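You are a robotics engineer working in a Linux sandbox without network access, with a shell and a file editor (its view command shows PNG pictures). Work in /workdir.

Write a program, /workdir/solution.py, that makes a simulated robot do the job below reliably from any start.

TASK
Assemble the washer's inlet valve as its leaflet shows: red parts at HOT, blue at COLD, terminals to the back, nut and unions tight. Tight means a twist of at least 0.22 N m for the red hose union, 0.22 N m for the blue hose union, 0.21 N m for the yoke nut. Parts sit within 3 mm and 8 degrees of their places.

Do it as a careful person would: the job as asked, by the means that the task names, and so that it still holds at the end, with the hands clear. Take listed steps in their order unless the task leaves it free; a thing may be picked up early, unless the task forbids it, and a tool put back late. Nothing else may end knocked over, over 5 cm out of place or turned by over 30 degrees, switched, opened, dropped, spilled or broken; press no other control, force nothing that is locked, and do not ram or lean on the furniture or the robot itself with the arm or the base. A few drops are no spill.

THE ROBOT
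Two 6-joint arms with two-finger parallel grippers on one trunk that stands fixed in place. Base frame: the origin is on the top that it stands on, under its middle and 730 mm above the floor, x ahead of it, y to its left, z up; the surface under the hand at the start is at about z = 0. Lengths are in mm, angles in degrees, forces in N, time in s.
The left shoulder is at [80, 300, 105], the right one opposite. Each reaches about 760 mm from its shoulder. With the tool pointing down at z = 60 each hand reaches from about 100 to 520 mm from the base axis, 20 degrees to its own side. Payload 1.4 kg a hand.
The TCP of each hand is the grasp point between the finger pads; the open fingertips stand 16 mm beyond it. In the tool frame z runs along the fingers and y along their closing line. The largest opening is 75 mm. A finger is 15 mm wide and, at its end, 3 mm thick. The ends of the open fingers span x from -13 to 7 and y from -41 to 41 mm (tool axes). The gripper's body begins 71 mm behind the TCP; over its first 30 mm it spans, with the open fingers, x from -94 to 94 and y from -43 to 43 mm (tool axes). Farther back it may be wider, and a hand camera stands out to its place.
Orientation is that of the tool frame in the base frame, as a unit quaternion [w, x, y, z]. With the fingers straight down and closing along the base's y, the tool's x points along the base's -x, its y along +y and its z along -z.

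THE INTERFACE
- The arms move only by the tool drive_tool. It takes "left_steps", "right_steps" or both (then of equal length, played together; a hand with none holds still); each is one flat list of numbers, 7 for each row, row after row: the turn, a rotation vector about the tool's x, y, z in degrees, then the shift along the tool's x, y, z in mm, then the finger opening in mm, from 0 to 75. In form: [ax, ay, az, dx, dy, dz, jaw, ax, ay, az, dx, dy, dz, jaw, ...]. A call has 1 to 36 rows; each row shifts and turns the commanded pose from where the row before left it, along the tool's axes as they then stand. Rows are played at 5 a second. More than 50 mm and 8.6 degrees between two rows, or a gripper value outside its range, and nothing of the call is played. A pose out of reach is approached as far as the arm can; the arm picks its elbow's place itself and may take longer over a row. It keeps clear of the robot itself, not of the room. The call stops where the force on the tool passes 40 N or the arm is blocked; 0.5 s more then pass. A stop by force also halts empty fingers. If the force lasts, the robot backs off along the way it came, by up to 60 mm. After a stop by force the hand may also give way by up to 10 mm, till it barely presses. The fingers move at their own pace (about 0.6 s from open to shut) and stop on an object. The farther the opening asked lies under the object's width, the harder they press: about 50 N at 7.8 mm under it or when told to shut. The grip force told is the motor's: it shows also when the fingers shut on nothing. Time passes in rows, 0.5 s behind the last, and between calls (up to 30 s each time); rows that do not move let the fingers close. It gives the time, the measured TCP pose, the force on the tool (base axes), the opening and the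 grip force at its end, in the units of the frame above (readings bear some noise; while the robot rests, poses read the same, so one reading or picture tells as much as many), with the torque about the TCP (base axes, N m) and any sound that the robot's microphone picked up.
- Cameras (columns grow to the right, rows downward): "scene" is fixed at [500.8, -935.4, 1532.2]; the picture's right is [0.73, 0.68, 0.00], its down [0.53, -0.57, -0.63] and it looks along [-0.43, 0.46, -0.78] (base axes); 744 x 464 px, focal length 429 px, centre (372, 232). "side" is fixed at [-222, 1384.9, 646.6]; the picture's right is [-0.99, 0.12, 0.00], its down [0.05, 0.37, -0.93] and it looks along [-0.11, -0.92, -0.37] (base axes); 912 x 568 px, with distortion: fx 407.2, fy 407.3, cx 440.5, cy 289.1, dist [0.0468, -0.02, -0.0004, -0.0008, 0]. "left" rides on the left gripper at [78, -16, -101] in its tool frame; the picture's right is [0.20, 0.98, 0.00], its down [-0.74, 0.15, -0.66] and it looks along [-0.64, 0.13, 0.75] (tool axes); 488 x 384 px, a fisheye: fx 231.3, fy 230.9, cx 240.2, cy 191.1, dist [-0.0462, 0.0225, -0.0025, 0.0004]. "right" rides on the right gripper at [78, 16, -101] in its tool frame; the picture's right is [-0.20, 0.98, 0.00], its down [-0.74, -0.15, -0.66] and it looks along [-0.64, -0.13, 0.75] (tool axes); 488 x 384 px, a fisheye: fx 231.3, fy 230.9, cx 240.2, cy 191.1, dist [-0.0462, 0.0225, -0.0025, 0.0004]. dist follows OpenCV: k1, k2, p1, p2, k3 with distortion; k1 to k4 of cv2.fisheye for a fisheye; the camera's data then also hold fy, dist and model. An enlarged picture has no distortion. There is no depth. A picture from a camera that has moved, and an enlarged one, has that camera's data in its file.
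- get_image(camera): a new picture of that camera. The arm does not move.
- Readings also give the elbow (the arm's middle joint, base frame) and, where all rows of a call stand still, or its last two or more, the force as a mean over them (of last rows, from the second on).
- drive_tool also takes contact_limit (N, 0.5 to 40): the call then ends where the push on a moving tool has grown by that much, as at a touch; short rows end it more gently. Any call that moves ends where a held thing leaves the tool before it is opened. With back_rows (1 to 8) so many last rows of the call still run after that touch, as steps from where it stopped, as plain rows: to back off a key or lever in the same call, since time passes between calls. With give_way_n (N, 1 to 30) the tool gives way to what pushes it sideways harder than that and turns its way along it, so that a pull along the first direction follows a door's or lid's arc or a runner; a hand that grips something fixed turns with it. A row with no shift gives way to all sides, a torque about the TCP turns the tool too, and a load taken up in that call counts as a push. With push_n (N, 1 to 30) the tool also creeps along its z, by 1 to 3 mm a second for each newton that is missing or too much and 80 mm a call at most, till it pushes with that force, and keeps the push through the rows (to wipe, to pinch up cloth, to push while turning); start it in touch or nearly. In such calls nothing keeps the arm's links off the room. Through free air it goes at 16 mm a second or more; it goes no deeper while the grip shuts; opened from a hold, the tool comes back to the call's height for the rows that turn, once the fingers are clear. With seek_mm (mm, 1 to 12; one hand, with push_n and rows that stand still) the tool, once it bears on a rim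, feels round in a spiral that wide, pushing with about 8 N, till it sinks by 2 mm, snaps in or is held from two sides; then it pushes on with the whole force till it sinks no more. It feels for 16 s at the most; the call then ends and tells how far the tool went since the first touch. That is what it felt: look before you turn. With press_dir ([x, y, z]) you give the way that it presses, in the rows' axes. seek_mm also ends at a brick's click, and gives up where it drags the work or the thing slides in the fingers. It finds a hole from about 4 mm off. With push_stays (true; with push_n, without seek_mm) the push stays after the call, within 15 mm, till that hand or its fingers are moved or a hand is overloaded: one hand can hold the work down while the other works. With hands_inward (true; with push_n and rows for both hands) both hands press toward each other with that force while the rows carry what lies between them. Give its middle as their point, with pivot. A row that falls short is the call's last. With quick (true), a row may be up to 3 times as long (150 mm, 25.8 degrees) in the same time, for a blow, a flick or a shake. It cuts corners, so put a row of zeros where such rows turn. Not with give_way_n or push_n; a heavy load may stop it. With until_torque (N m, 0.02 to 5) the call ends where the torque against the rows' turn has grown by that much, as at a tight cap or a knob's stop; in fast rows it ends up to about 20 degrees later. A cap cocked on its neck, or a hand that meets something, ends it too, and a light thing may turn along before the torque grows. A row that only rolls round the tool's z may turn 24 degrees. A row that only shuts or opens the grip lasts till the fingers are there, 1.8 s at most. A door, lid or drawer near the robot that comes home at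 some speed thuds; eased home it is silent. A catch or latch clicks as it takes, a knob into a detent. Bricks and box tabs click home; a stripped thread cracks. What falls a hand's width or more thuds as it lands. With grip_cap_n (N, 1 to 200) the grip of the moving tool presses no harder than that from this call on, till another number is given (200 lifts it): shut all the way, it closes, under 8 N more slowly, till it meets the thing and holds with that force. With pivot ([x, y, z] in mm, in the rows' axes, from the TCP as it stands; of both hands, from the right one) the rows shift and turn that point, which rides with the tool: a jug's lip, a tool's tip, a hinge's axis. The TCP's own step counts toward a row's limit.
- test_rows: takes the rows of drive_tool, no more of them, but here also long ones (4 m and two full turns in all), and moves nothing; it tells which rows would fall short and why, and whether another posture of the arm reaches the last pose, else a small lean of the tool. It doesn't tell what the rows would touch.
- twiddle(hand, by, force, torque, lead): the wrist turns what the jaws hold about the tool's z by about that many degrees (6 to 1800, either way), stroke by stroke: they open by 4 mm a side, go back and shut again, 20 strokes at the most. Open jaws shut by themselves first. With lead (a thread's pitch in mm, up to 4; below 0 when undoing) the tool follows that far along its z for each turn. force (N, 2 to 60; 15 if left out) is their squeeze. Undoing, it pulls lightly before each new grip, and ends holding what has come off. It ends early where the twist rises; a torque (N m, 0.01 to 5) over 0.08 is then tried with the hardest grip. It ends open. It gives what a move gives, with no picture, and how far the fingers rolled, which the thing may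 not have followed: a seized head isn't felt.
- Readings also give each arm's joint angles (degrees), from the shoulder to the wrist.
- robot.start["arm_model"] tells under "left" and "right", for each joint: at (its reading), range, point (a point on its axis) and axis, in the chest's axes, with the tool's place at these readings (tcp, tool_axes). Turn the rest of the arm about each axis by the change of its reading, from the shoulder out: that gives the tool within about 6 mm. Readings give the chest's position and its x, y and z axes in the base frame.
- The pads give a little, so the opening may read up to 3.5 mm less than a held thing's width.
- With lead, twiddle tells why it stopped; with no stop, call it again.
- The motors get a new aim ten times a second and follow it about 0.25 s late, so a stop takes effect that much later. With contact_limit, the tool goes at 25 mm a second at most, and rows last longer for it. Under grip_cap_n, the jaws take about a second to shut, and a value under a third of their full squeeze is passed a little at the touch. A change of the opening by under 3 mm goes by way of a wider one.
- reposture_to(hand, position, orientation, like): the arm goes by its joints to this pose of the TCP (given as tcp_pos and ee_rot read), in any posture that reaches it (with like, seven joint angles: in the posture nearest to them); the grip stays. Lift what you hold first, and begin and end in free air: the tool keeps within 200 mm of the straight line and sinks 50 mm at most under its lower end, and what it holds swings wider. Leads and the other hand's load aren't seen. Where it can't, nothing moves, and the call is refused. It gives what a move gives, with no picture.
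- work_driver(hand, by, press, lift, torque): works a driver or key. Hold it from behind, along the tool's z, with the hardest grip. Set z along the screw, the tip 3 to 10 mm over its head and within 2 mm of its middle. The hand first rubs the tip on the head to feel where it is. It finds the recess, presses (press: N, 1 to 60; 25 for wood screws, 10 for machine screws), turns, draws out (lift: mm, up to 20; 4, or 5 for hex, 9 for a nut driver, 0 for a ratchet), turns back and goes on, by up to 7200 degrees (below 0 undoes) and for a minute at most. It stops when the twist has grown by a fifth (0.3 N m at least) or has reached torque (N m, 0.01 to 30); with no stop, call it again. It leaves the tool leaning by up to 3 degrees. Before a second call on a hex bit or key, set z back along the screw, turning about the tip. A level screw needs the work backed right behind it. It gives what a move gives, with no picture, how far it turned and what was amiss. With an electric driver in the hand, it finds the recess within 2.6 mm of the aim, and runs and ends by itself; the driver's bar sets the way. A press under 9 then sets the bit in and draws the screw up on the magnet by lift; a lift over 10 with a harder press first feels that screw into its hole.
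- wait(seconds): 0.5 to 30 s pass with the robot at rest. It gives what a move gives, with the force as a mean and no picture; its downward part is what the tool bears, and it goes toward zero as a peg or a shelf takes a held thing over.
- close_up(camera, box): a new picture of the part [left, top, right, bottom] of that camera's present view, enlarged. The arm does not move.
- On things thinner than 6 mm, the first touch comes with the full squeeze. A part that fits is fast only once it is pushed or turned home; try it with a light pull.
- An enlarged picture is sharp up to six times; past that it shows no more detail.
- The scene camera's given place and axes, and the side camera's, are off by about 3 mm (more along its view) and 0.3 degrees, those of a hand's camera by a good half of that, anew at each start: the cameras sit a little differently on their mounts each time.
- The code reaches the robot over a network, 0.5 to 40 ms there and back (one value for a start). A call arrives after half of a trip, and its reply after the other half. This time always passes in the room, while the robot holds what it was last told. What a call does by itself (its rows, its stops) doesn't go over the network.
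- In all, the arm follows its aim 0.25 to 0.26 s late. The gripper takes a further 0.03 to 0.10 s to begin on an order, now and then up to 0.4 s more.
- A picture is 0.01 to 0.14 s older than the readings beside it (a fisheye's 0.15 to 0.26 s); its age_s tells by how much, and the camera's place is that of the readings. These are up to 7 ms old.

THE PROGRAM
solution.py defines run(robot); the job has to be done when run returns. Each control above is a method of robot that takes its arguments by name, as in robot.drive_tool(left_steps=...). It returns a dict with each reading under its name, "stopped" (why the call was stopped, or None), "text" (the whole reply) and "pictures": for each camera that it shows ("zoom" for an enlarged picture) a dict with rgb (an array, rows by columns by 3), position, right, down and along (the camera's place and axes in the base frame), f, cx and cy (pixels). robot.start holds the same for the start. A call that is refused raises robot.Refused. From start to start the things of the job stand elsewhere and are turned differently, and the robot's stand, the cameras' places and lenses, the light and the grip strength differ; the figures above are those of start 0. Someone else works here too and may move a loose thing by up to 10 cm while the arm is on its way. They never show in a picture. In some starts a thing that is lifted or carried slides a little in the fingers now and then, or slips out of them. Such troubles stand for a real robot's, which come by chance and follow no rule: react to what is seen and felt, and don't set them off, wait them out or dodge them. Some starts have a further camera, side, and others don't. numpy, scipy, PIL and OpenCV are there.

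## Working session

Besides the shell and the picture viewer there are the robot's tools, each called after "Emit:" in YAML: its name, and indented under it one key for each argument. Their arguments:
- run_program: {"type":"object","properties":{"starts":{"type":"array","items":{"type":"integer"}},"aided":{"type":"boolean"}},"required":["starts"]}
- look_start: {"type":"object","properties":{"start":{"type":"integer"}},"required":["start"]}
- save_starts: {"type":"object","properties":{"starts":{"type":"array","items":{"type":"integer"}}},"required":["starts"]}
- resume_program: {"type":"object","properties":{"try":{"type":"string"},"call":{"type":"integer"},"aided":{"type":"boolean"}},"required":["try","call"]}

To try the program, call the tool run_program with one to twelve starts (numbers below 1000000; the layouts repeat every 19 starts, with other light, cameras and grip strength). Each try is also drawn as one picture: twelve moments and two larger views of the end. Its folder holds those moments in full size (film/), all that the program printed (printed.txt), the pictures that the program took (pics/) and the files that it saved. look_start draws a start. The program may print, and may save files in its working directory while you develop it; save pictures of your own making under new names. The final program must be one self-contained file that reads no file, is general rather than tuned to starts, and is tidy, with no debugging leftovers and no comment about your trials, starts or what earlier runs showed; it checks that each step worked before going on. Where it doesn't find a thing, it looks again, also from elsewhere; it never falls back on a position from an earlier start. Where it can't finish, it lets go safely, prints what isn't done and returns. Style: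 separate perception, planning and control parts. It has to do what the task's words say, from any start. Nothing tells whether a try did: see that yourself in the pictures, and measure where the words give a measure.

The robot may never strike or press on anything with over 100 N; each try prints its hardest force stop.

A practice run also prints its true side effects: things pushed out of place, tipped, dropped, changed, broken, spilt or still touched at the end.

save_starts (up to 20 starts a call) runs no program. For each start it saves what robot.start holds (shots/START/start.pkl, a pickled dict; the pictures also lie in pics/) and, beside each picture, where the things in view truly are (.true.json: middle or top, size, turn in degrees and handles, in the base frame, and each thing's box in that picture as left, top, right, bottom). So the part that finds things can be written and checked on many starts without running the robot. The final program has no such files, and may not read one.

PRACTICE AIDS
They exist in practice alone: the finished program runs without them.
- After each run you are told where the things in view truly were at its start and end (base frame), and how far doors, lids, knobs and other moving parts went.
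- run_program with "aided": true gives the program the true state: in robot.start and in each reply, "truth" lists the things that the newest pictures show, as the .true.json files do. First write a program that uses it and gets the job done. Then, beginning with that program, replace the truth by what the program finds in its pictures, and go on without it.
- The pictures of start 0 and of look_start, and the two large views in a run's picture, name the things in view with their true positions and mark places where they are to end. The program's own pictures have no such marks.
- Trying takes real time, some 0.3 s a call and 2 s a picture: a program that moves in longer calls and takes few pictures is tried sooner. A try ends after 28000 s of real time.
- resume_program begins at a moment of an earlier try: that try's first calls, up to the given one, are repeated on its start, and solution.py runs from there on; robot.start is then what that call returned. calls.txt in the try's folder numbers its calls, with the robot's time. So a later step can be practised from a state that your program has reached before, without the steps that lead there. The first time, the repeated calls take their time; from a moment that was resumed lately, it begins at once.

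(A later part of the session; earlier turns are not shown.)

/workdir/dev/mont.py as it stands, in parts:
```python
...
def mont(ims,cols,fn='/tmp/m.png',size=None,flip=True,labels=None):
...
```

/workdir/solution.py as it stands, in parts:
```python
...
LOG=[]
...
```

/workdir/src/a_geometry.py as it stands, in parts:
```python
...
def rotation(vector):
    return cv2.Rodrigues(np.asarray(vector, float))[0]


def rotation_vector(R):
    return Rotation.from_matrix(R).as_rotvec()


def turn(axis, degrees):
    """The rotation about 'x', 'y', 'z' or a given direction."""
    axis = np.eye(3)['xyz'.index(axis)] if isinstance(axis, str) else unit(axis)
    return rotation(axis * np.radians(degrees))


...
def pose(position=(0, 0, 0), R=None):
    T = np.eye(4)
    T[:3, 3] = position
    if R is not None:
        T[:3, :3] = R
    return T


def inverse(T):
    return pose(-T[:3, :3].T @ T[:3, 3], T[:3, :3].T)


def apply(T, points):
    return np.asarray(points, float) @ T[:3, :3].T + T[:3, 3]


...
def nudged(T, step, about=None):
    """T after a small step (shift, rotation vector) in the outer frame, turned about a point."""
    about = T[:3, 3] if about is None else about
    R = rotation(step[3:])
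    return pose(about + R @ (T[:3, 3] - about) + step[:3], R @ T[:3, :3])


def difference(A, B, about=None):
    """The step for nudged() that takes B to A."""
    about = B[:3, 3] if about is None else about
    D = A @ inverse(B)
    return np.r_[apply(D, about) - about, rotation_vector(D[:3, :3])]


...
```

```bash
cd /workdir && cat dev/base0.py dev/kin0.py dev/util0.py dev/t6.py dev/t8.py dev/bundle.py dev/t2.py dev/mont.py; cat solution.py | tail -60
```

```text
import numpy as np, cv2, pickle
from scipy.spatial.transform import Rotation as Rot
def q2R(q): return Rot.from_quat([q[1],q[2],q[3],q[0]]).as_matrix()
def R2q(R):
    x,y,z,w=Rot.from_matrix(R).as_quat(); return [float(w),float(x),float(y),float(z)]
DOWN=np.array([[-1.,0,0],[0,1,0],[0,0,-1]])
def Rz(a): return Rot.from_euler('z',a,degrees=True).as_matrix()
def Ry(a): return Rot.from_euler('y',a,degrees=True).as_matrix()
def Rx(a): return Rot.from_euler('x',a,degrees=True).as_matrix()
def rows_between(p0,R0,p1,R1,jaw,step=40,ang=8):
    rv=Rot.from_matrix(R0.T@R1).as_rotvec()
    n=int(max(1,np.ceil(np.linalg.norm(p1-p0)/step),np.ceil(np.degrees(np.linalg.norm(rv))/ang)))
    rows=[];R=R0
    for i in range(n):
        d=R.T@(p1-p0)/n
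        rows+= list(np.degrees(rv)/n)+list(d)+[jaw]
        R=R@Rot.from_rotvec(rv/n).as_matrix()
    return [float(v) for v in rows]
class Arm:
    def __init__(s,robot,h):
        s.r=robot;s.h=h;s.last=robot.start
        s.p,s.R=s.pose();s.jaw=75
    def pose(s): return np.array(s.last[s.h+'_tcp_pos']),q2R(s.last[s.h+'_ee_rot'])
    def go(s,p,R=None,jaw=None,step=40,**kw):
        p=np.array(p,float);R=s.R if R is None else R
        if jaw is not None:s.jaw=jaw
        rows=rows_between(s.p,s.R,p,R,s.jaw,step)
        s.last=s.r.drive_tool(**{s.h+'_steps':rows},**kw)
        s.p,s.R=p,R
        pm,Rm=s.pose()
        print(s.h,'go',p,'->',pm,'rot err',np.round(Rot.from_matrix(R.T@Rm).as_rotvec(degrees=True),1),s.last['stopped'],'F',s.last[s.h+'_contact_force'],'t',s.last['t'], list(s.last['pictures']))
        return s.last
IDX=[0,1,3,4,5,6]
class Kin:
    def __init__(s,start,h):
        m=start['arm_model'][h]; c=np.array(start['chest position'])
        s.q0=np.radians(np.array(m['at'])[IDX]); s.lim=np.radians(np.array(m['range'])[IDX])
        s.pt=np.array(m['point'])[IDX]+c; a=np.array(m['axis'])[IDX]; s.ax=a/np.linalg.norm(a,axis=1)[:,None]
        s.p0=np.array(m['tcp'])+c; s.R0=Rot.from_matrix(np.array(m['tool_axes']).T).as_matrix()
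    def fk(s,q,jac=False):
        R=np.eye(3);t=np.zeros(3);A=[];P=[]
        for i in range(6):
            A.append(R@s.ax[i]);P.append(R@s.pt[i]+t)
            Ri=cv2.Rodrigues(s.ax[i]*(q[i]-s.q0[i]))[0]
            t=t+R@(s.pt[i]-Ri@s.pt[i]);R=R@Ri
        p=R@s.p0+t
        if not jac: return p,R@s.R0
        A=np.array(A);P=np.array(P)
        return p,R@s.R0,np.vstack([np.cross(A,p-P).T,A.T]),A,P
    def ik(s,p,R,q=None):
        q=(s.q0 if q is None else q).copy()
        for it in range(60):
            pc,Rc,J,_,_=s.fk(q,True)
            e=np.r_[p-pc,200*cv2.Rodrigues(R@Rc.T)[0].ravel()]
            if np.linalg.norm(e)<0.02: return q,True
            J[3:]*=200
            dq=np.linalg.solve(J.T@J+25*np.eye(6),J.T@e)
            q=np.clip(q+dq*min(1,0.4/np.abs(dq).max()),s.lim[:,0],s.lim[:,1])
        return q,False
def project_fish(cam,P):
    P=np.atleast_2d(P)-cam['position']; x,y,z=P@cam['right'],P@cam['down'],P@cam['along']
    r=np.hypot(x,y); th=np.arctan2(r,z); k=cam['dist']
    d=th*(1+k[0]*th**2+k[1]*th**4+k[2]*th**6+k[3]*th**8)/np.maximum(r,1e-9)
    return np.c_[cam['cx']+cam['f']*d*x,cam['cy']+cam['fy']*d*y]
LOG=[]
def snap(robot,h,tag,zooms=()):
    r=robot.get_image(camera=h); cam=r['pictures'][h]
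    e=dict(tag=tag,h=h,pic=cam,reading={k:v for k,v in r.items() if k not in('pictures',)},zooms=[])
    for P,half in zooms:
        u,v=project_fish(cam,np.array(P,float))[0]
        u=np.clip(u,half,488-half);v=np.clip(v,half,384-half)
        z=robot.close_up(camera=h,box=[int(u-half),int(v-half),int(u+half),int(v+half)])
        e['zooms'].append(z['pictures']['zoom'])
    LOG.append(e); return e
def aim(h,P,yaw,pitch,back=0):
    base=np.array([60,300 if h=='left' else -300])
    a=np.degrees(np.arctan2(P[1]-base[1],P[0]-base[0]))
    return Rz(a+yaw)@Ry(-pitch)@DOWN
class Arm2:
    def __init__(s,robot,h):
        s.r=robot;s.h=h;s.last=robot.start;s.K=Kin(robot.start,h);s.jaw=75
    def pose(s): return np.array(s.last[s.h+'_tcp_pos']),q2R(s.last[s.h+'_ee_rot'])
    def q(s): return np.radians(np.array(s.last[s.h+'_joint angles'])[IDX])
    def play(s,poses,**kw):
        p,R=s.pose(); rows=[]
        for p1,R1 in poses:
            rows+=rows_between(p,R,p1,R1,s.jaw,30,6); p,R=p1,R1
        for i in range(0,len(rows),36*7):
            s.last=s.r.drive_tool(**{s.h+'_steps':rows[i:i+36*7]},**kw)
            if s.last['stopped']: print('STOP',s.last['stopped']); break
    def jmove(s,p,R):
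        q0=s.q(); q1,ok=s.K.ik(np.array(p,float),R)
        if not ok: return False
        n=int(max(2,np.abs(q1-q0).max()/0.1))
        s.play([s.K.fk(q0+(q1-q0)*t) for t in np.linspace(0,1,n+1)[1:]])
        s.last=s.r.wait(seconds=0.6)
        return True
    def line(s,p,R=None,**kw):
        s.play([(np.array(p,float),s.pose()[1] if R is None else R)],**kw)
from eng import *
Rot=Rotation
exec(open('kin0.py').read())
from scipy.optimize import least_squares
np.set_printoptions(precision=2,suppress=True,linewidth=150)
D=pickle.load(open('/tmp/cal8.pkl','rb'))
st=load_start(8)
def grav(K,q):
    p,R,J,A,P=K.fk(q,True)
    # masses: upper arm, forearm, wrist, hand
    coms=[((P[1]+P[2])/2,1.2,1),((P[2]+P[3])/2,0.9,2),(P[3],0.4,3),(p+R@[-44,0,-110],1.0,5)]
    t=np.zeros(6)
    for c,m,last in coms:
        for j in range(last+1): t[j]+=A[j]@np.cross(c-P[j],[0,0,-9.81*m])/1000
    return t
for h in ('left','right'):
    K=Kin(st,h);M=mount(h,8);data=[];q=None
    for hh,Tc,T,sc,H in D:
        if hh!=h: continue
        Tt=Tc@inverse(M);q,ok=K.ik(Tt[:3,3],Tt[:3,:3],q);data.append((q,T,grav(K,q)))
    prev=[K.q0]+[d[0] for d in data[:-1]]
    for mode in ('off','off+mount','off+mount+grav','off+mount+grav+sign','off+mount+grav+back','off+mount+grav+gain'):
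        def res(x,show=False):
            V=pose([419+x[0],20+x[1],47+x[2]]);r=[]
            for (q,T,g),qp in zip(data,prev):
                dq=np.radians(x[3:9])
                if 'grav' in mode: dq=dq+np.radians(x[15:21])*g
                if 'sign' in mode: dq=dq+np.radians(x[21:27])*np.tanh(g/0.1)
                if 'back' in mode: dq=dq+np.radians(x[21:27])*np.sign(q-qp)
                if 'gain' in mode: dq=dq+np.radians(x[21:27])*(q-K.q0)
                p,R=K.fk(q+dq);C=pose(p,R)@M
                if 'mount' in mode: C=C@pose(x[9:12],rotation(np.radians(x[12:15])))
                Ct=V@inverse(T)
                d=difference(Ct,C,V[:3,3]);r.append(np.r_[d[:3],np.degrees(d[3:])])
            r=np.array(r)
            if show: return r
            return np.r_[(r/[.4,.4,.4,.2,.2,.1]).ravel(),x[:3]/[2,1,2],x[3:9]/3,x[9:12]/2,x[12:15]/.3,x[15:21]/1,x[21:27]/1]
        x=least_squares(res,np.zeros(27)).x;r=res(x,True)
        print(h,mode,'rms',r.std(0),'\n   V',x[:3],'off',x[3:9],'mount',x[9:15],'\n   grav',x[15:21],'ex',x[21:27])
    print(np.array([d[2] for d in data]).mean(0),np.array([d[2] for d in data]).std(0))
from bundle import *
from parts0 import search
np.set_printoptions(precision=2,suppress=True,linewidth=150)
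for e in pickle.load(open('../runs/005_start0/log.pkl','rb')):
    M=inverse(tool_pose(e['reading'],'left'))@camera_pose(e['pic']);print(M[:3,3],np.degrees(rotation_vector(M[:3,:3])))
def fing(p,w):
    out=[]
    for s in(1,-1):
        rings=[]
        for k in (3,2,1,0):
            z,a,b,i,o=[p[f'{n}{k}'] for n in 'zabio']
            r=[(a,w/2+i,z),(b,w/2+i,z),(b,w/2+o,z),(a,w/2+o,z)]
            r=np.array(r,float)*[1,s,1]
            rings.append(r if s>0 else r[::-1])
        out.append(stacked(rings))
    return Shape(out)
p=dict(z0=16,a0=-5,b0=4,i0=0,o0=2, z1=-3,a1=-15,b1=6,i1=1,o1=7, z2=-30,a2=-31,b2=9,i2=2,o2=21, z3=-48,a3=-41,b3=11,i3=3,o3=29)
L=pickle.load(open('../runs/007_start8/log.pkl','rb'))
def nominal(h):
    s=1 if h=='left' else -1
    M=mount(h,8);M[:3,3]=[78,-16*s,-101];return M
views=[]
for e,w in zip(L[:5],(75,50,30,10,0)):
    for pd in (e['zooms'][0],e['pic']):
        views.append(dict(pic=Picture(pd),T=inverse(nominal('left')),w=w,own=True))
for e,yaw in zip(L[5:9],(0,50,100,-45)):
    pic=Picture(e['zooms'][0]);T=inverse(pic.read_pose)@pose([330,-150,140],turn('z',yaw)@np.diag([-1.,1,-1]))
    T=search(fing(p,40),pic,[pose(T[:3,3]*s,T[:3,:3]) for s in(.95,1,1.05)],[],3,25)[0][1]
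    views.append(dict(pic=pic,T=T,w=40,own=False))
    views.append(dict(pic=Picture(e['zooms'][1]),T=T,w=40,own=False))
free=[k for k in p if k not in('z3',)]
p0=dict(p)
for rg in [(12,)]*6+[(6,)]*6+[(3,)]*8:
    H=np.eye(len(free))*.3;b=np.array([(p0[k]-p[k])*.02 for k in free]);rows=[]
    n=len(free);H=np.zeros((n+3,n+3));H[:n,:n]=np.eye(n)*.5;H[n:,n:]=np.eye(3)*30;b=np.zeros(n+3)
    Town=views[0]['T'];b[n:]=30*(inverse(nominal('left'))[:3,3]-Town[:3,3])
    for v in views:
        sh=fing(p,v['w']);V=allpts(sh);dV=np.stack([(allpts(fing({**p,k:p[k]+.01},v['w']))-V)/.01 for k in free],-1)
        prior=np.r_[[1e-3]*3,[1e-5]*3] if v['own'] else np.r_[[10]*3,[.03]*3]
        r=(rg[0]/2.5,) if v['pic'].lens.fisheye else rg
        v['T'],v['sc'],I=refine(sh,v['T'],v['pic'],prior,[],r,1.5)
        E,t=locate(sh,I['X']);dX=dV[E[:,0]]*(1-t)[:,None,None]+dV[E[:,1]]*t[:,None,None]
        Jp=np.einsum('ni,nik->nk',I['g']@v['T'][:3,:3],dX);J=I['J'];W=I['W']*(I['X'][:,2]>-47.5);r=I['res']
        Jp=np.c_[Jp,I['g']*v['own']]
        Hxx=(J.T*W)@J+np.diag(1/prior**2)*.3;Hxp=(J.T*W)@Jp
        H+=(Jp.T*W)@Jp-Hxp.T@np.linalg.solve(Hxx,Hxp);b+=(Jp.T*W)@r-Hxp.T@np.linalg.solve(Hxx,(J.T*W)@r)
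    d=np.linalg.solve(H,b)
    for k,x in zip(free,d): p[k]+=float(x)
    for v in views:
        if v['own']: v['T']=shifted(v['T'],d[n:])
print({k:round(v,2) for k,v in p.items()});print([round(float(v['sc']),2) for v in views]); print(inverse(views[0]['T'])[:3,3])
mont([overlay(v['pic'],[(fing(p,v['w']),v['T'],[])]) for v in [views[i] for i in(0,4,8,11,13,15)]],3)
for h in('left','right'):
    R=[]
    for s in range(19):
        st=load_start(s);pic=Picture(st['pictures'][h]);M=mount(h,s);M0=M.copy();M0[:3,3]=nominal(h)[:3,3]
        T,sc,I=refine(fing(p,st[h+'_gripper_width']),inverse(M0),pic,np.r_[[3]*3,[.002]*3],[],(5,3,2,1.5),1.0)
        R.append(np.r_[inverse(T)[:3,3],M[:3,3],sc])
    R=np.array(R);print(h,R[:6],R.mean(0),R.std(0),sep='\n')
from eng import *
from scipy.spatial import cKDTree
def allpts(sh): return np.vstack([s.vertices for s in sh.solids]+[l[:,0] for l in sh.lines])
def allsegs(sh):
    o=0;E=[]
    for s in sh.solids: E.append(s.edges+o);o+=len(s.vertices)
    for l in sh.lines:
        n=len(l);E.append(np.c_[np.arange(n),(np.arange(n)+1)%n]+o);o+=n
    return np.vstack(E)
def locate(sh,X):
    V=allpts(sh);E=allsegs(sh);A=V[E[:,0]];D=V[E[:,1]]-A;l2=(D*D).sum(1)+1e-12
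    out=[];ts=[]
    for i in range(0,len(X),200):
        x=X[i:i+200]
        t=np.clip((x@D.T-(A*D).sum(1))/l2,0,1)
        d2=(x*x).sum(1)[:,None]-2*(x@A.T+t*(x@D.T))+(A*A).sum(1)+2*t*(A*D).sum(1)+t*t*l2
        k=d2.argmin(1);out.append(k);ts.append(t[np.arange(len(x)),k])
    k=np.concatenate(out);return E[k],np.concatenate(ts)
def bundle(make,p,free,views,sched,prior=np.r_[[15]*3,[0.08]*3],spacing=2.0,verbose=True):
    """views: list of dict(pic,T,bl)"""
    p=dict(p)
    for rg in sched:
        sh=make(p);V=allpts(sh)
        dV=np.stack([(allpts(make({**p,k:p[k]+0.01}))-V)/0.01 for k in free],-1)
        H=np.eye(len(free))*0.5;b=np.zeros(len(free));scs=[];rs=[]
        for v in views:
            v['T'],sc,I=refine(sh,v['T'],v['pic'],prior,v['bl'],rg,spacing);v['sc']=sc;scs.append(sc)
            if I is None: continue
            E,t=locate(sh,I['X']);dX=dV[E[:,0]]*(1-t)[:,None,None]+dV[E[:,1]]*t[:,None,None]
            Jp=np.einsum('ni,nik->nk',I['g']@v['T'][:3,:3],dX);J=I['J'];W=I['W'];r=I['res']
            Hxx=(J.T*W)@J+np.diag(1/prior**2)*0.3;Hxp=(J.T*W)@Jp
            H+=(Jp.T*W)@Jp-Hxp.T@np.linalg.solve(Hxx,Hxp);b+=(Jp.T*W)@r-Hxp.T@np.linalg.solve(Hxx,(J.T*W)@r)
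            rs.append(np.sqrt((W*r*r).sum()/W.sum()))
        d=np.linalg.solve(H,b)
        for k,x in zip(free,d): p[k]+=float(x)*1.3
        if verbose: print(rg,'score %.3f rms %.2f'%(np.mean(scs),np.mean(rs)),'maxstep %.2f'%np.abs(d).max())
    print({k:round(v,2) for k,v in p.items()})
    print('sd',{k:round(float(s),2) for k,s in zip(free,np.sqrt(np.diag(np.linalg.inv(H))))})
    return p
from eng import *
P0=dict(hx=55,hy=78,cr=10,sx=28,sy=40,sr=13.5,ix=-28,iy=46,ring=18,iz=24,bore=9.5,ir=13,pr=7,pz=38,stud=3,sz=63,px0=-78,px1=62,py=115,plz=-30,neck=12,ringz=0.2,tz=9)
def valve(p):
    S=[slab(p['hx'],p['hy'],p['cr'],p['plz'],0),slab((p['px1']-p['px0'])/2,p['py'],0,p['plz']-4,p['plz'],x=(p['px1']+p['px0'])/2),
       lathe([(p['pr'],0),(p['pr'],p['pz']),(p['stud'],p['pz']),(p['stud'],p['sz'])],p['sx'],0)]
    L=[rounded(p['hx'],p['hy'],p['cr'],0)]
    for s in(1,-1):
        S.append(lathe([(p['neck'],0),(p['neck'],p['tz']),(p['ir'],p['tz']+1),(p['ir'],p['iz']-1.5),(p['ir']-1.5,p['iz'])],p['ix'],s*p['iy']))
        L+=[circle(p['sr'],0,p['sx'],s*p['sy']),circle(p['ring'],p['ringz'],p['ix'],s*p['iy']),circle(p['bore'],p['iz'],p['ix'],s*p['iy'])]
    return Shape(S,L)
def find(sh,pic,T0,bl,nstart=14,seed=0):
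    # translation search then refinement
    rng=np.random.default_rng(seed); best=None
    prior=np.r_[[15]*3,[0.08]*3]
    for i in range(nstart):
        T=T0 if i==0 else nudged(T0,np.r_[rng.normal(size=3)*2,rng.normal(size=3)*0.035],np.zeros(3))
        T,sc,_=refine(sh,T,pic,prior,bl,(10,6,3) if pic.lens.fisheye else (16,8,4),4.0)
        if best is None or sc>best[0]: best=(sc,T)
    return refine(sh,best[1],pic,prior,bl,(4,2,2))
if __name__=='__main__':
    L=[e for e in pickle.load(open('../runs/007_start8/log.pkl','rb')) if e['tag']=='valve']
    sh=valve(P0); ims=[]; out=[]
    for e in L:
        if not e['zooms']: continue
        pic=Picture(e['zooms'][0]); Tc=pic.read_pose
        bl=[(finger_shapes(75),inverse(mount(e['h'],8)))]
        t0=time.time()
        T,sc,info=find(sh,pic,inverse(Tc)@pose([412,20,46]),bl)
        print(e['h'],round(sc,2),np.round(Tc@T,3)[:3,3],np.round(np.degrees(rotation_vector((Tc@T)[:3,:3])),1),time.time()-t0)
        ims.append(overlay(pic,[(sh,T,bl)])); out.append((e,T,bl[0][1],sc))
    mont(ims[:6]+ims[12:18],4)
    pickle.dump(out,open('/tmp/vfit.pkl','wb'))
import cv2,numpy as np
def mont(ims,cols,fn='/tmp/m.png',size=None,flip=True,labels=None):
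    out=[]
    for i,x in enumerate(ims):
        if flip: x=x[::-1,::-1]
        x=np.ascontiguousarray(x)
        if size: x=cv2.resize(x,None,fx=size/x.shape[1],fy=size/x.shape[1],interpolation=cv2.INTER_AREA if size<x.shape[1] else cv2.INTER_CUBIC)
        if labels: cv2.putText(x,str(labels[i]),(3,16),0,0.5,(0,0,0),3); cv2.putText(x,str(labels[i]),(3,16),0,0.5,(255,255,0),1)
        out.append(x)
    H=max(x.shape[0] for x in out);W=max(x.shape[1] for x in out)
    rows=(len(out)+cols-1)//cols
    M=np.zeros((rows*H,cols*W,3),np.uint8)
    for i,x in enumerate(out): M[i//cols*H:i//cols*H+x.shape[0],i%cols*W:i%cols*W+x.shape[1]]=x
    cv2.imwrite(fn,M[:,:,::-1])
        p,R=s.pose(); rows=[]
        for p1,R1 in poses:
            rows+=rows_between(p,R,p1,R1,s.jaw,30,6); p,R=p1,R1
        for i in range(0,len(rows),36*7):
            s.last=s.r.drive_tool(**{s.h+'_steps':rows[i:i+36*7]},**kw)
            if s.last['stopped']: print('STOP',s.last['stopped']); break
    def jmove(s,p,R):
        q0=s.q(); q1,ok=s.K.ik(np.array(p,float),R)
        if not ok: return False
        n=int(max(2,np.abs(q1-q0).max()/0.1))
        s.play([s.K.fk(q0+(q1-q0)*t) for t in np.linspace(0,1,n+1)[1:]])
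        s.last=s.r.wait(seconds=0.6)
        return True
    def line(s,p,R=None,**kw):
        s.play([(np.array(p,float),s.pose()[1] if R is None else R)],**kw)
import time
def run(robot):
    A={h:Arm2(robot,h) for h in('left','right')}
    L,Rr=A['left'],A['right']
    t0=time.time()
    # own fingers against the wall / table
    L.jmove([350,330,200],Ry(-25)@DOWN)
    for j in (75,50,30,10,0):
        L.jaw=j; L.last=robot.drive_tool(left_steps=[0,0,0,0,0,0,j]*5)
        e=snap(robot,'left','jaw%d'%j)
        z=robot.close_up(camera='left',box=[150,120,330,300]); e['zooms'].append(z['pictures']['zoom'])
    L.jaw=75
    print('t',time.time()-t0)
    # the right gripper seen by the left camera
    for yawR in (0,50,100,-45):
        Rr.jaw=40
        print(Rr.jmove([330,-150,140],Rz(yawR)@DOWN))
        print(L.jmove([300,20,200],Rz(-80)@Ry(-50)@DOWN))
        e=snap(robot,'left','other%d'%yawR,[([330,-150,190],80),([330,-150,150],41)])
    print('t',time.time()-t0)
    Rr.jaw=75
    Rr.jmove([250,-350,140],DOWN)
    L.jmove([300,200,160],Ry(-15)@DOWN)
    V=np.array([422,20,50.])
    rng=np.random.default_rng(0)
    for h in A:
        a=A[h]; n=0
        while n<24:
            yaw=rng.uniform(-100,100); pitch=rng.uniform(-5,30); roll=rng.uniform(-20,20)
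            R=aim(h,V,yaw,pitch)@Rx(roll)
            axis=R@np.array([-.64,.13 if h=='left' else -.13,.75])
            C=V-axis*rng.uniform(170,270)+rng.normal(size=3)*35+[0,0,50]
            p=C-R@np.array([78,-16 if h=='left' else 16,-101])
            if p[2]<145 or p[0]>470 or C[2]<170: continue
            q,ok=a.K.ik(p,R)
            if not ok or np.abs(q-a.q()).max()>1.3: continue
            d=(V-C)/np.linalg.norm(V-C)
            if d@axis<np.cos(np.radians(28)): continue
            qs=[a.K.fk(a.q()+(q-a.q())*t)[0][2] for t in np.linspace(0,1,9)]
            if min(qs)<138: continue
            a.jmove(p,R); n+=1
            e=snap(robot,h,'valve',[(V,100)] if n%2 else [])
        a.jmove([250,350 if h=='left' else -350,145],DOWN)
        print('t',time.time()-t0)
    pickle.dump(LOG,open('log.pkl','wb'))
```

View /workdir/start0/pics/000_scene.png

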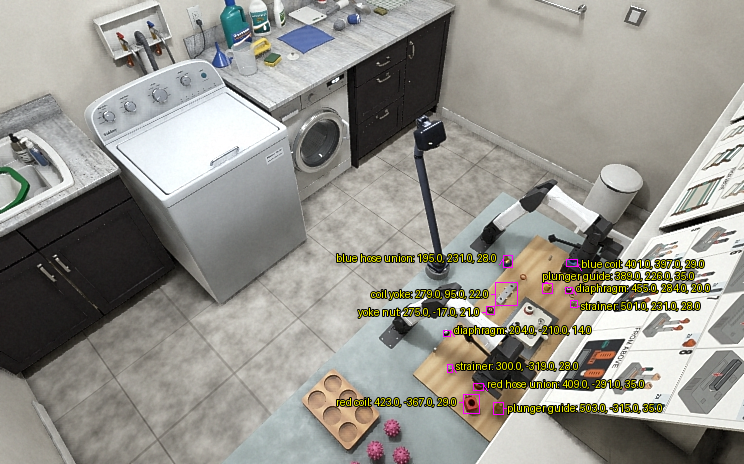

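```bash
cd /workdir && ls shots/0 shots/0/* runs/006_start7 | head -50; python3 -c "
import json,glob
f=glob.glob('shots/0/**/*scene*.true.json',recursive=True)[0]
print(open(f).read()[:3000])
import pickle
s=pickle.load(open('shots/0/start.pkl','rb'))
print(s.keys()); print(s['arm_model'])
"
```

```text
shots/0/start.pkl

runs/006_start7:
calls.txt
film
film.png
log.pkl
pics
printed.txt
solution.py

shots/0:
pics
start.pkl

shots/0/pics:
000_left.json
000_left.png
000_left.true.json
000_right.json
000_right.png
000_right.true.json
000_scene.json
000_scene.png
000_scene.true.json
000_side.json
000_side.png
000_side.true.json
{"time_s": 0.0, "things": [{"name": "diaphragm", "centre": [455.0, 284.0, 20.0], "size": [26.0, 26.0, 16.0], "yaw": -36.0, "tilt": 0, "foot_top_z": [12.0, 28.0], "box": [565, 287, 572, 293]}, {"name": "plunger", "centre": [325.0, 370.0, 26.0], "size": [10.0, 10.0, 28.0], "yaw": 4.0, "tilt": 0, "foot_top_z": [12.0, 40.0]}, {"name": "plunger guide", "centre": [389.0, 226.0, 35.0], "size": [33.0, 31.0, 46.0], "yaw": 58.0, "tilt": 0, "foot_top_z": [12.0, 58.0], "box": [542, 283, 552, 293]}, {"name": "red coil", "centre": [423.0, -367.0, 29.0], "size": [38.0, 53.0, 34.0], "yaw": 56.0, "tilt": 0, "foot_top_z": [12.0, 47.0], "box": [463, 394, 479, 413]}, {"name": "strainer", "centre": [501.0, 231.0, 28.0], "size": [17.0, 17.0, 31.0], "yaw": -145.0, "tilt": 0, "foot_top_z": [12.0, 43.0], "box": [570, 300, 577, 307]}, {"name": "hose washer", "centre": [289.0, 210.0, 22.0], "size": [26.0, 24.0, 4.0], "yaw": -90.0, "tilt": 0, "foot_top_z": [20.0, 24.0]}, {"name": "diaphragm", "centre": [204.0, -210.0, 14.0], "size": [26.0, 26.0, 16.0], "yaw": 95.0, "tilt": 44, "foot_top_z": [-2.0, 30.0], "box": [443, 330, 450, 336]}, {"name": "plunger", "centre": [219.0, -300.0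, 26.0], "size": [10.0, 10.0, 28.0], "yaw": -147.0, "tilt": 0, "foot_top_z": [12.0, 40.0]}, {"name": "plunger guide", "centre": [503.0, -315.0, 35.0], "size": [33.0, 31.0, 46.0], "yaw": -152.0, "tilt": 0, "foot_top_z": [12.0, 58.0], "box": [493, 402, 503, 414]}, {"name": "blue coil", "centre": [401.0, 397.0, 29.0], "size": [38.0, 53.0, 34.0], "yaw": 174.0, "tilt": 0, "foot_top_z": [12.0, 47.0], "box": [566, 259, 577, 266]}, {"name": "strainer", "centre": [300.0, -319.0, 28.0], "size": [17.0, 17.0, 31.0], "yaw": -165.0, "tilt": 0, "foot_top_z": [12.0, 43.0], "box": [447, 364, 452, 372]}, {"name": "hose washer", "centre": [289.0, -170.0, 22.0], "size": [26.0, 24.0, 4.0], "yaw": -90.0, "tilt": 0, "foot_top_z": [20.0, 24.0]}, {"name": "coil yoke", "centre": [279.0, 95.0, 22.0], "size": [124.0, 26.0, 4.0], "yaw": -90.0, "tilt": 0, "foot_top_z": [20.0, 24.0], "box": [495, 282, 517, 305]}, {"name": "red hose union", "centre": [409.0, -291.0, 35.0], "size": [36.0, 36.0, 45.0], "yaw": -130.0, "tilt": 0, "foot_top_z": [12.0, 57.0], "box": [473, 383, 483, 390]}, {"name": "blue hose union", "centre": [195.0, 231.0, 28.0], "size": [36.0, 36.0, 45.0], "yaw": 125.0, "tilt": 26, "foot_top_z": [-3.0, 59.0], "box": [503, 255, 512, 267]}, {"name": "yoke nut", "centre": [275.0, -17.0, 21.0], "size": [28.0, 28.0, 17.0], "yaw": -105.0, "tilt": 0, "foot_top_z": [12.0, 29.0], "box": [486, 306, 494, 314]}]}
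dict_keys(['stopped', 'text', 't', 'left_tcp_pos', 'left_ee_rot', 'left_contact_force', 'left_ft_torque', 'left_gripper_width', 'left_finger_force', 'left_joint angles', 'left_elbow', 'right_tcp_pos', 'right_ee_rot', 'right_contact_force', 'right_ft_torque', 'right_gripper_width', 'right_finger_force', 'right_joint angles', 'right_elbow', 'chest position', 'chest axes', 'pictures', 'arm_model'])
{'left': {'at': [0.29, 24.91, 0.0, 72.5, 82.58, 89.69, 0.47], 'range': [[-148.0, 173.0], [-88.0, 118.0], [0.0, 0.0], [2.0, 175.0], [-88.0, 88.0], [2.0, 178.0], [-118.0, 118.0]], 'point': [[60.0, 300.0, -40.9], [80.0, 299.9, 0.0], [80.0, 299.9, 0.0], [191.2, 299.3, 239.5], [441.9, 298.0, 267.4], [481.4, 297.9, 193.4], [441.9, 297.9, 158.1]], 'axis': [[0.0, 0.0, -1.0], [0.0051, 1.0, 0.0], [0.0, 0.0, 0.0], [0.0051, 1.0, 0.0], [0.0051, 1.0, 0.0], [1.0, -0.0051, 0.0003], [-0.0003, 0.0055, 1.0]], 'slides': [False, False, False, False, False, False, False], 'tcp': [397.9, 297.0, 27.1], 'tool_axes': [[-1.0, -0.0032, -0.0003], [-0.0032, 1.0, -0.0055], [0.0003, -0.0055, -1.0]]}, 'right': {'at': [0.2, 24.87, 0.0, 72.75, 82.23, 89.74, 0.47], 'range': [[-148.0, 173.0], [-88.0, 118.0], [0.0, 0.0], [2.0, 175.0], [-88.0, 88.0], [2.0, 178.0], [-118.0, 118.0]], 'point': [[60.0, -300.0, -40.9], [80.0, -299.9, 0.0], [80.0, -299.9, 0.0], [191.0, -299.5, 239.6], [441.8, -298.6, 266.5], [481.5, -298.5, 192.7], [442.1, -298.5, 157.2]], 'axis': [[0.0, 0.0, 1.0], [-0.0035, 1.0, 0.0], [0.0, 0.0, 0.0], [-0.0035, 1.0, 0.0], [-0.0035, 1.0, 0.0], [-1.0, -0.0035, -0.0027], [0.0027, 0.0046, -1.0]], 'slides': [False, False, False, False, False, False, False], 'tcp': [398.5, -297.7, 26.1], 'tool_axes': [[-1.0, 0.0046, -0.0027], [0.0046, 1.0, 0.0046], [0.0027, 0.0046, -1.0]]}}
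```

```bash
cd /workdir/dev && export OMP_NUM_THREADS=1 OPENBLAS_NUM_THREADS=1 && python3 -c "
from mont import *
import pickle
L=pickle.load(open('../runs/006_start7/log.pkl','rb'))
print(len(L), L[0].keys(), L[0]['zooms'][0].keys())
mont([e['zooms'][0]['rgb'] for e in L],8,size=240,labels=[e['truth']['name'] for e in L])
L=pickle.load(open('../runs/005_start0/log.pkl','rb'))
ims=[]
for e in L[:3]:
    ims+= [e['pic']['rgb']]+[z['rgb'] for z in e['zooms'][:2]]
mont(ims,3,fn='/tmp/m2.png')
"; ls /tmp/*.pkl
```

```text
40 dict_keys(['tag', 'h', 'pic', 'reading', 'zooms', 'truth']) dict_keys(['position', 'right', 'down', 'along', 'f', 'cx', 'cy', 'age_s', 'rgb'])
/tmp/cal8.pkl
/tmp/pfit.pkl
/tmp/vfit.pkl
/tmp/vfit2.pkl
/tmp/vp.pkl
/tmp/vp2.pkl
```

View /tmp/m.png

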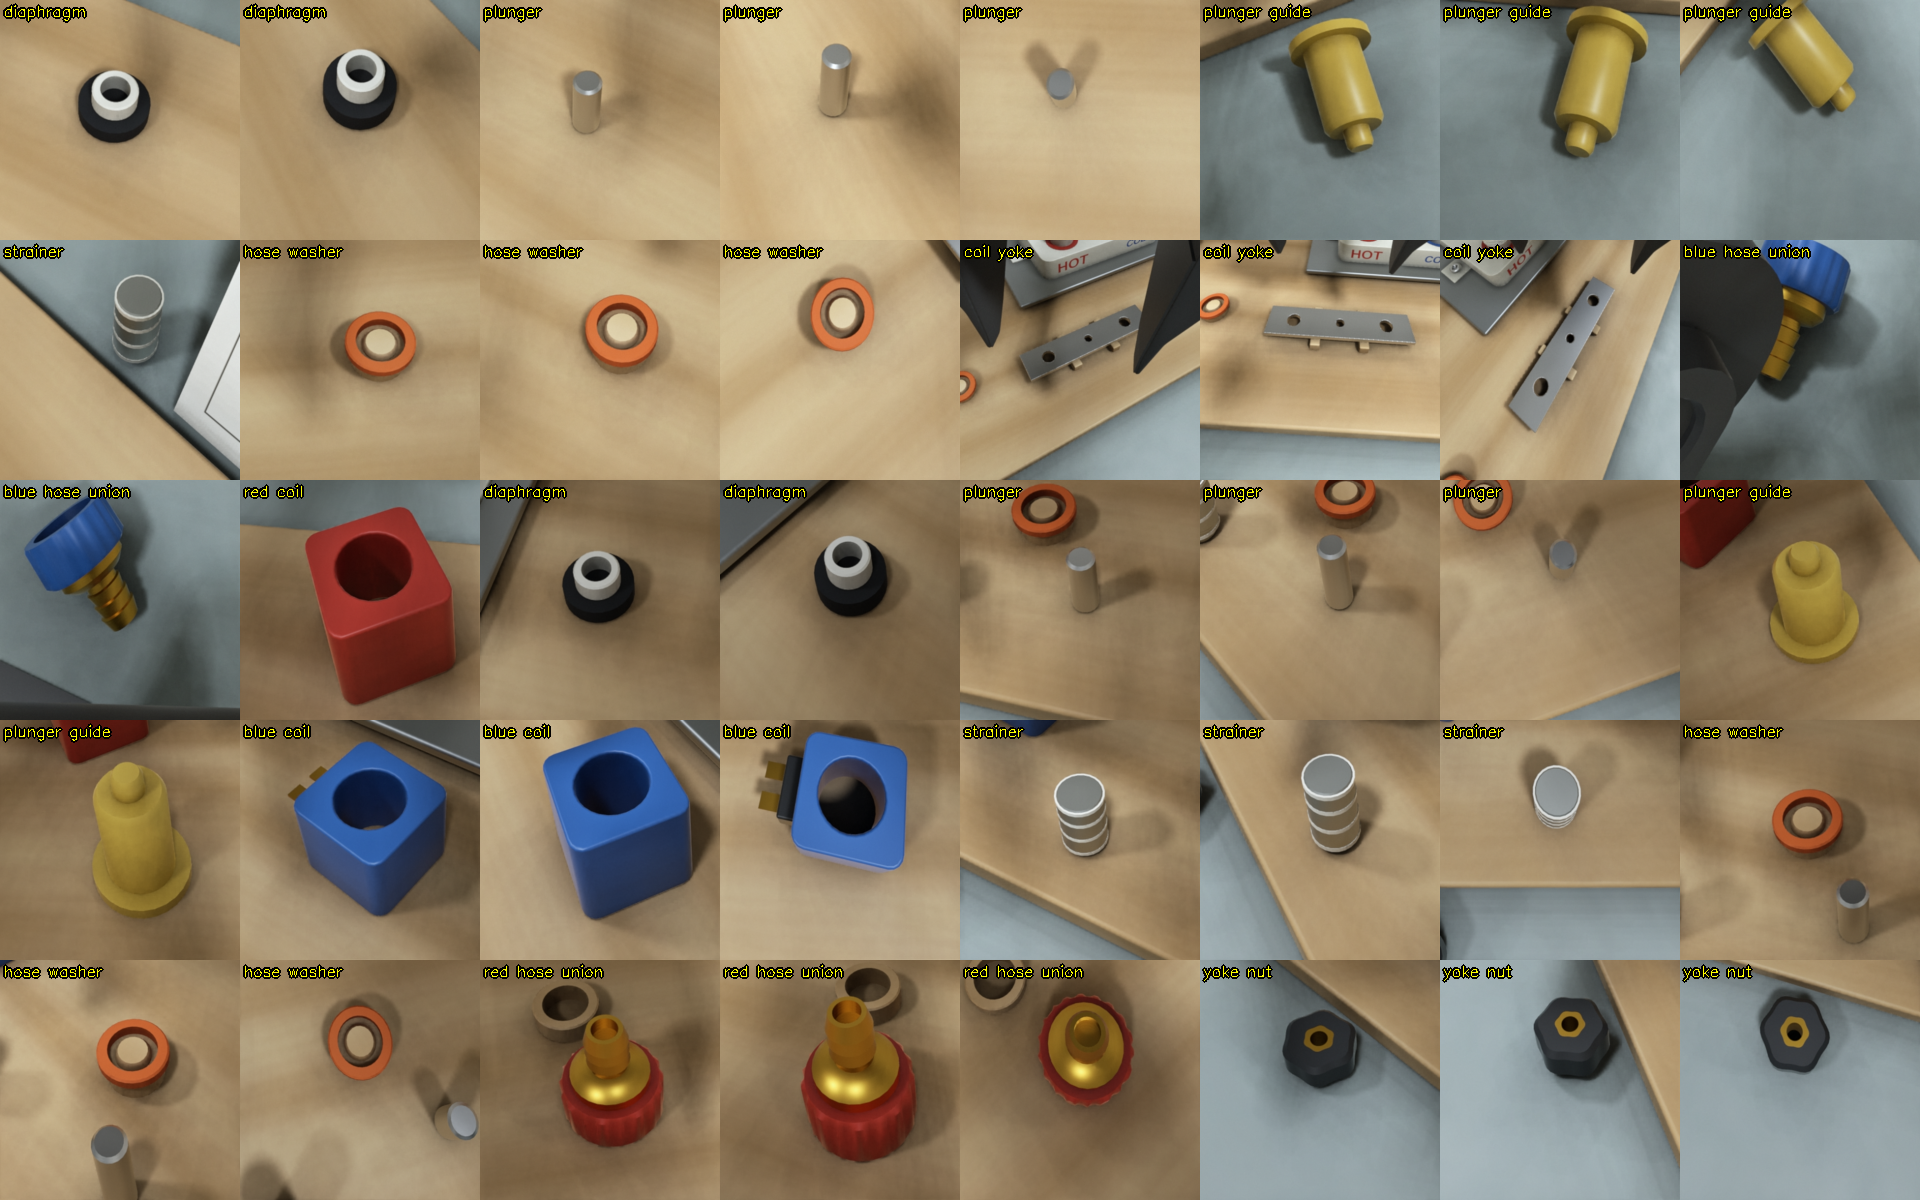

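View /tmp/m2.png

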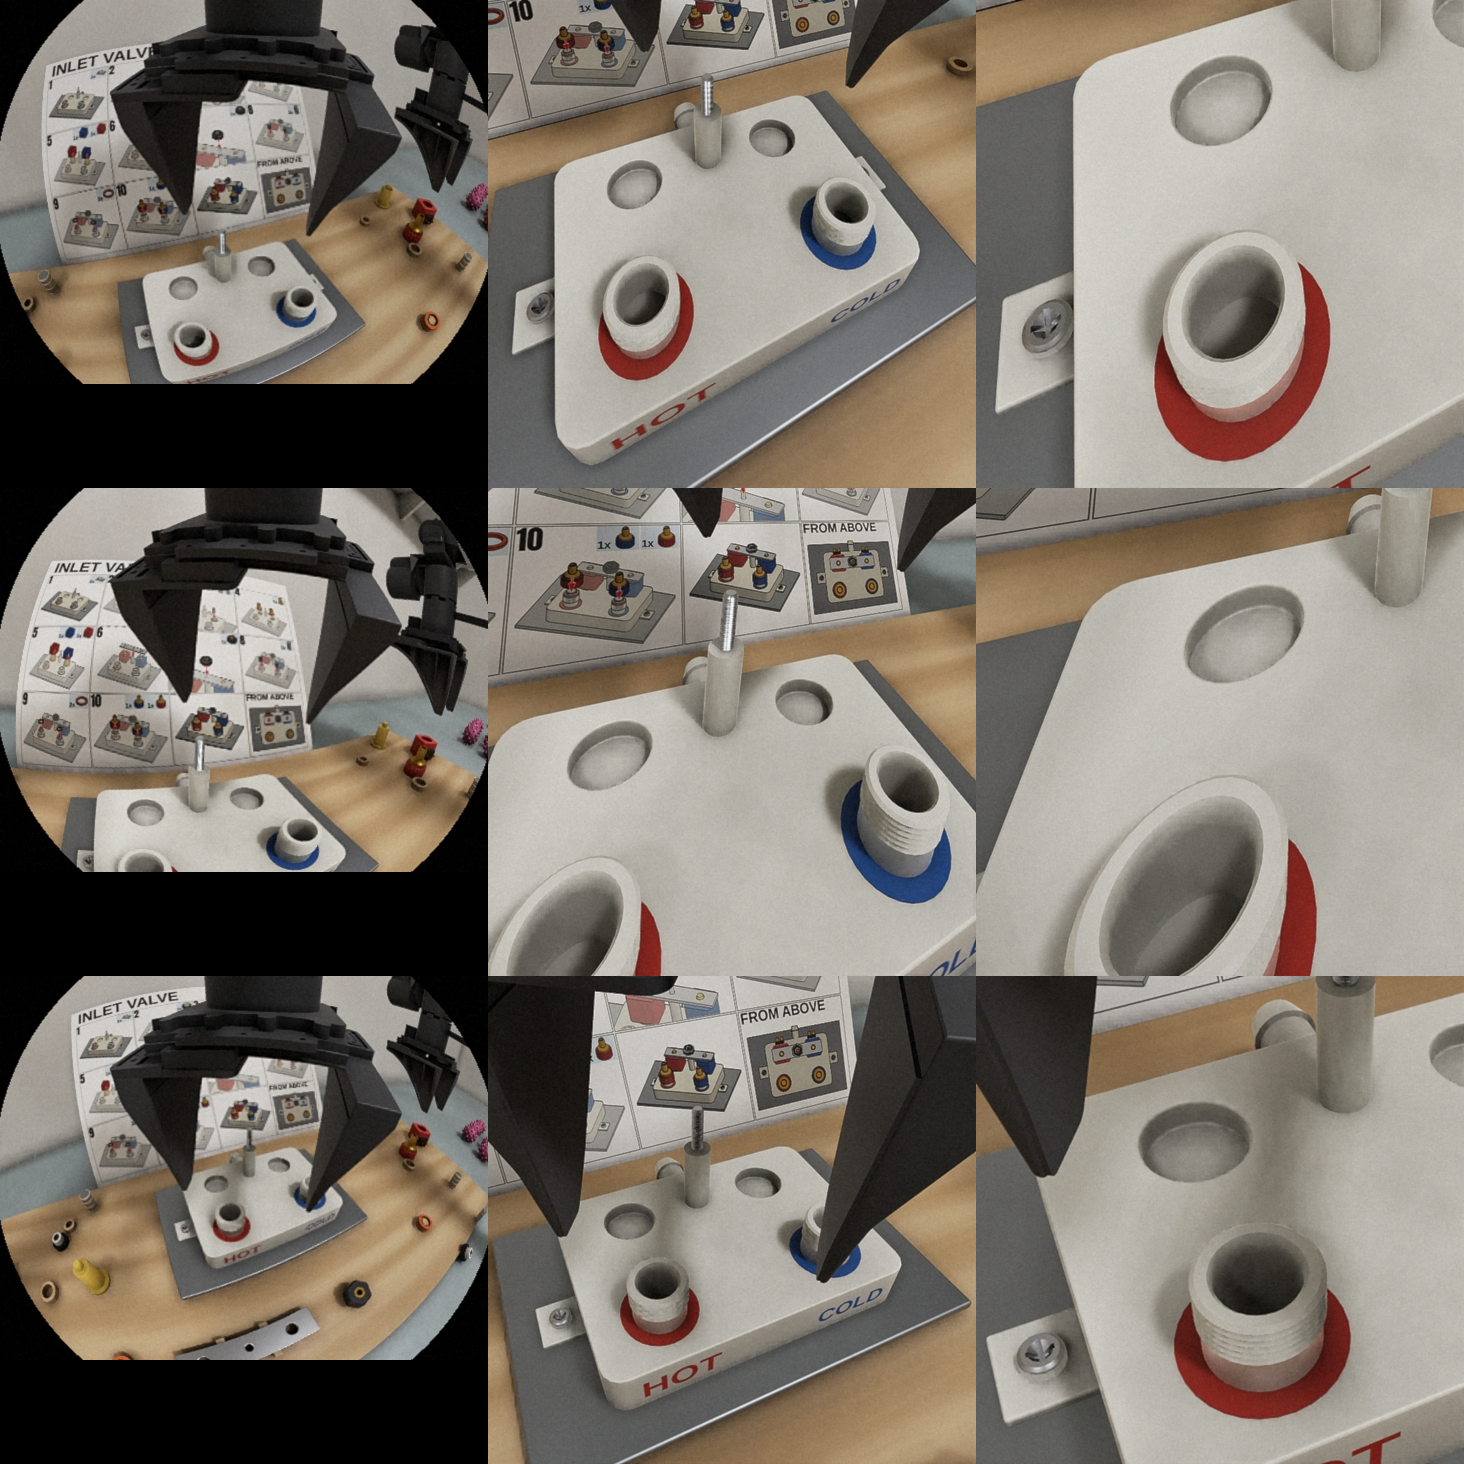

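```bash
cd /workdir && cat > dev/kin1.py <<'EOF'
SIDES = {'left': 1, 'right': -1}
BASE_X, BASE_Y, SHOULDER_OUT, SHOULDER_Z = 60.0, 300.0, 20.0, 105.0
UPPER_ARM, FOREARM, WRIST_LINK = 264.0, 252.25, 74.0
WRIST_TO_TCP = np.array([44.0, 0.0, 166.3])
ELBOW_ZERO = np.radians(13.75)
JOINT_LIMITS = np.radians([[-148, 148], [-88, 118], [2, 175], [-88, 88], [-88, 88], [-118, 118]])

def forward(side, q):
    slopes = np.cumsum(q[1:4]) - [0, ELBOW_ZERO, 0]
    lengths = np.array([UPPER_ARM, FOREARM, WRIST_LINK])
    out = SHOULDER_OUT + lengths @ np.sin(slopes)
    wrist = np.array([BASE_X + out * np.cos(q[0]), side * BASE_Y + out * np.sin(q[0]), SHOULDER_Z + lengths @ np.cos(slopes)])
    R = rotation([0, 0, q[0]]) @ rotation([0, slopes[2], 0]) @ rotation([q[4], 0, 0]) @ rotation([0, 0, q[5]])
    return pose(wrist + R @ WRIST_TO_TCP, R)

def joints(side, T):
    wrist = apply(T, -WRIST_TO_TCP) - [BASE_X, side * BASE_Y, SHOULDER_Z]
    swivel = np.arctan2(wrist[1], wrist[0])
    R = rotation([0, 0, -swivel]) @ T[:3, :3]
    slope = np.arctan2(R[0, 2], R[2, 2]) % (2 * np.pi)
    out = np.hypot(*wrist[:2]) - SHOULDER_OUT - WRIST_LINK * np.sin(slope)
    up = wrist[2] - WRIST_LINK * np.cos(slope)
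    bend = np.arccos(np.clip((out ** 2 + up ** 2 - UPPER_ARM ** 2 - FOREARM ** 2) / (2 * UPPER_ARM * FOREARM), -1, 1))
    shoulder = np.arctan2(out, up) - np.arctan2(FOREARM * np.sin(bend), UPPER_ARM + FOREARM * np.cos(bend))
    return np.array([swivel, shoulder, bend + ELBOW_ZERO, slope - shoulder - bend - ELBOW_ZERO, -np.arcsin(R[1, 2]), np.arctan2(R[1, 0], R[1, 1])])
def tool_pose(rd,h):
    q=rd[h+'_ee_rot']; return pose(rd[h+'_tcp_pos'],Rotation.from_quat([*q[1:],q[0]]).as_matrix())
EOF
cd dev && python3 -c "
exec(open('../src/a_geometry.py').read()); exec(open('kin1.py').read())
import pickle
np.set_printoptions(precision=2,suppress=True)
L=pickle.load(open('../runs/005_start0/log.pkl','rb'))
for e in L:
    r=e['reading'];T=tool_pose(r,'left');q=joints(1,T);print(np.degrees(q),r['left_joint angles'],np.abs(forward(1,q)-T).max(), r['left_tcp_pos'], r['left_ee_rot'], e['pic']['position'], e['pic']['right'])
"
cd /workdir && cat src/a_geometry.py dev/kin1.py > solution.py && cat >> solution.py <<'EOF'
import time,pickle
np.set_printoptions(precision=2,suppress=True,linewidth=170)
DOWN=np.diag([-1.,1,-1])
def rows(poses,jaw):
    out=[]
    for A,B in zip(poses,poses[1:]):
        D=inverse(A)@B; out+=[*np.degrees(rotation_vector(D[:3,:3])),*D[:3,3],jaw]
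    return [float(v) for v in out]
def run(robot):
    h='left';LOG=[]
    cmd=[tool_pose(robot.start,h)]
    def play(poses,tag,**kw):
        t0=time.time()
        r=robot.drive_tool(left_steps=rows([cmd[0]]+poses,20),**kw); cmd[0]=poses[-1]
        T=tool_pose(r,h);d=difference(T,cmd[0])
        print(tag,'err',d[:3],'dq',np.degrees(joints(1,T)-joints(1,cmd[0])),'F',r['left_contact_force'],r['left_ft_torque'],'t',r['t'],r['stopped'],round(time.time()-t0,2))
        LOG.append((tag,cmd[0],T,r)); return T
    def jm(T,tag):
        q0,q1=joints(1,cmd[0]),joints(1,T);n=int(np.abs(q1-q0).max()/0.07)+2
        return play([forward(1,q0+(q1-q0)*t) for t in np.linspace(0,1,n+1)[1:]],tag)
    G=pose([449,60,150],turn('z',-32)@turn('y',-20)@DOWN)
    jm(pose([400,250,160],DOWN),'up');jm(G,'go')
    for i in range(3): play([cmd[0]]*3,'rest')
    r=robot.wait(seconds=10);play([cmd[0]],'rest10')
    q=joints(1,G)
    for j in range(6):
        st=np.radians([.08,.08,.1,.2,.2,.3][j])
        for k in list(range(1,9))+list(range(7,-9,-1)):
            qq=q.copy();qq[j]+=k*st;play([forward(1,qq)],f'j{j} {k}')
        play([G],'back')
    rng=np.random.default_rng(0)
    for trial in range(5):
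        for mode in ('plain','dither','fromabove'):
            jm(nudged(G,np.r_[rng.normal(size=3)*12,rng.normal(size=3)*.05]),'away')
            if mode=='plain': jm(G,mode)
            elif mode=='dither':
                amp=np.radians([.6,.6,.8,1.5,1.5,2])
                jm(G,'pre');play([forward(1,q+amp*(-1)**(i//2)*(1-(i//2)/12)) for i in range(24)]+[G],mode)
            else:
                jm(forward(1,q-np.radians([1.5,1.5,1.5,3,3,3])),'pre');play([forward(1,q-t*np.radians([1.5,1.5,1.5,3,3,3])) for t in(.6,.3,.12,.04,0)],mode)
    pickle.dump(LOG,open('log.pkl','wb'))
EOF
```

```text
[-37.6   46.26  32.13  86.73   0.12  -0.3 ] [37.6, 46.2, 0.0, 32.2, 86.7, 89.9, 0.3] 4.263256414560601e-14 [422.4, 20.2, 152.0] [0.122, 0.317, 0.939, -0.043] [331.8  68.5 230.1] [ 0.44  0.9  -0.06]
[-37.72  25.87  73.61  45.98   0.25  -0.43] [37.7, 26.0, 0.0, 73.5, 46.1, 89.8, 0.4] 1.1368683772161603e-13 [444.4, 1.4, 138.4] [0.28, 0.306, 0.905, -0.099] [338.1  62.3 178.2] [ 0.46  0.88 -0.12]
[-37.82  30.6   61.48  83.06   0.03   0.03] [37.8, 30.6, 0.0, 61.6, 83.0, 90.0, 0.0] 5.684341886080802e-14 [358.5, 68.2, 140.1] [0.04, 0.324, 0.945, -0.014] [279.9 108.  234.7] [ 0.44  0.9  -0.02]
[-41.13  32.8   44.38  81.57 -12.88 -30.6 ] [41.1, 32.9, 0.0, 44.2, 81.7, 103.0, 30.7] 8.526512829121202e-14 [402.0, 21.6, 201.3] [0.213, 0.069, 0.974, -0.018] [287.5  21.5 261.5] [-0.04  0.99 -0.09]
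```

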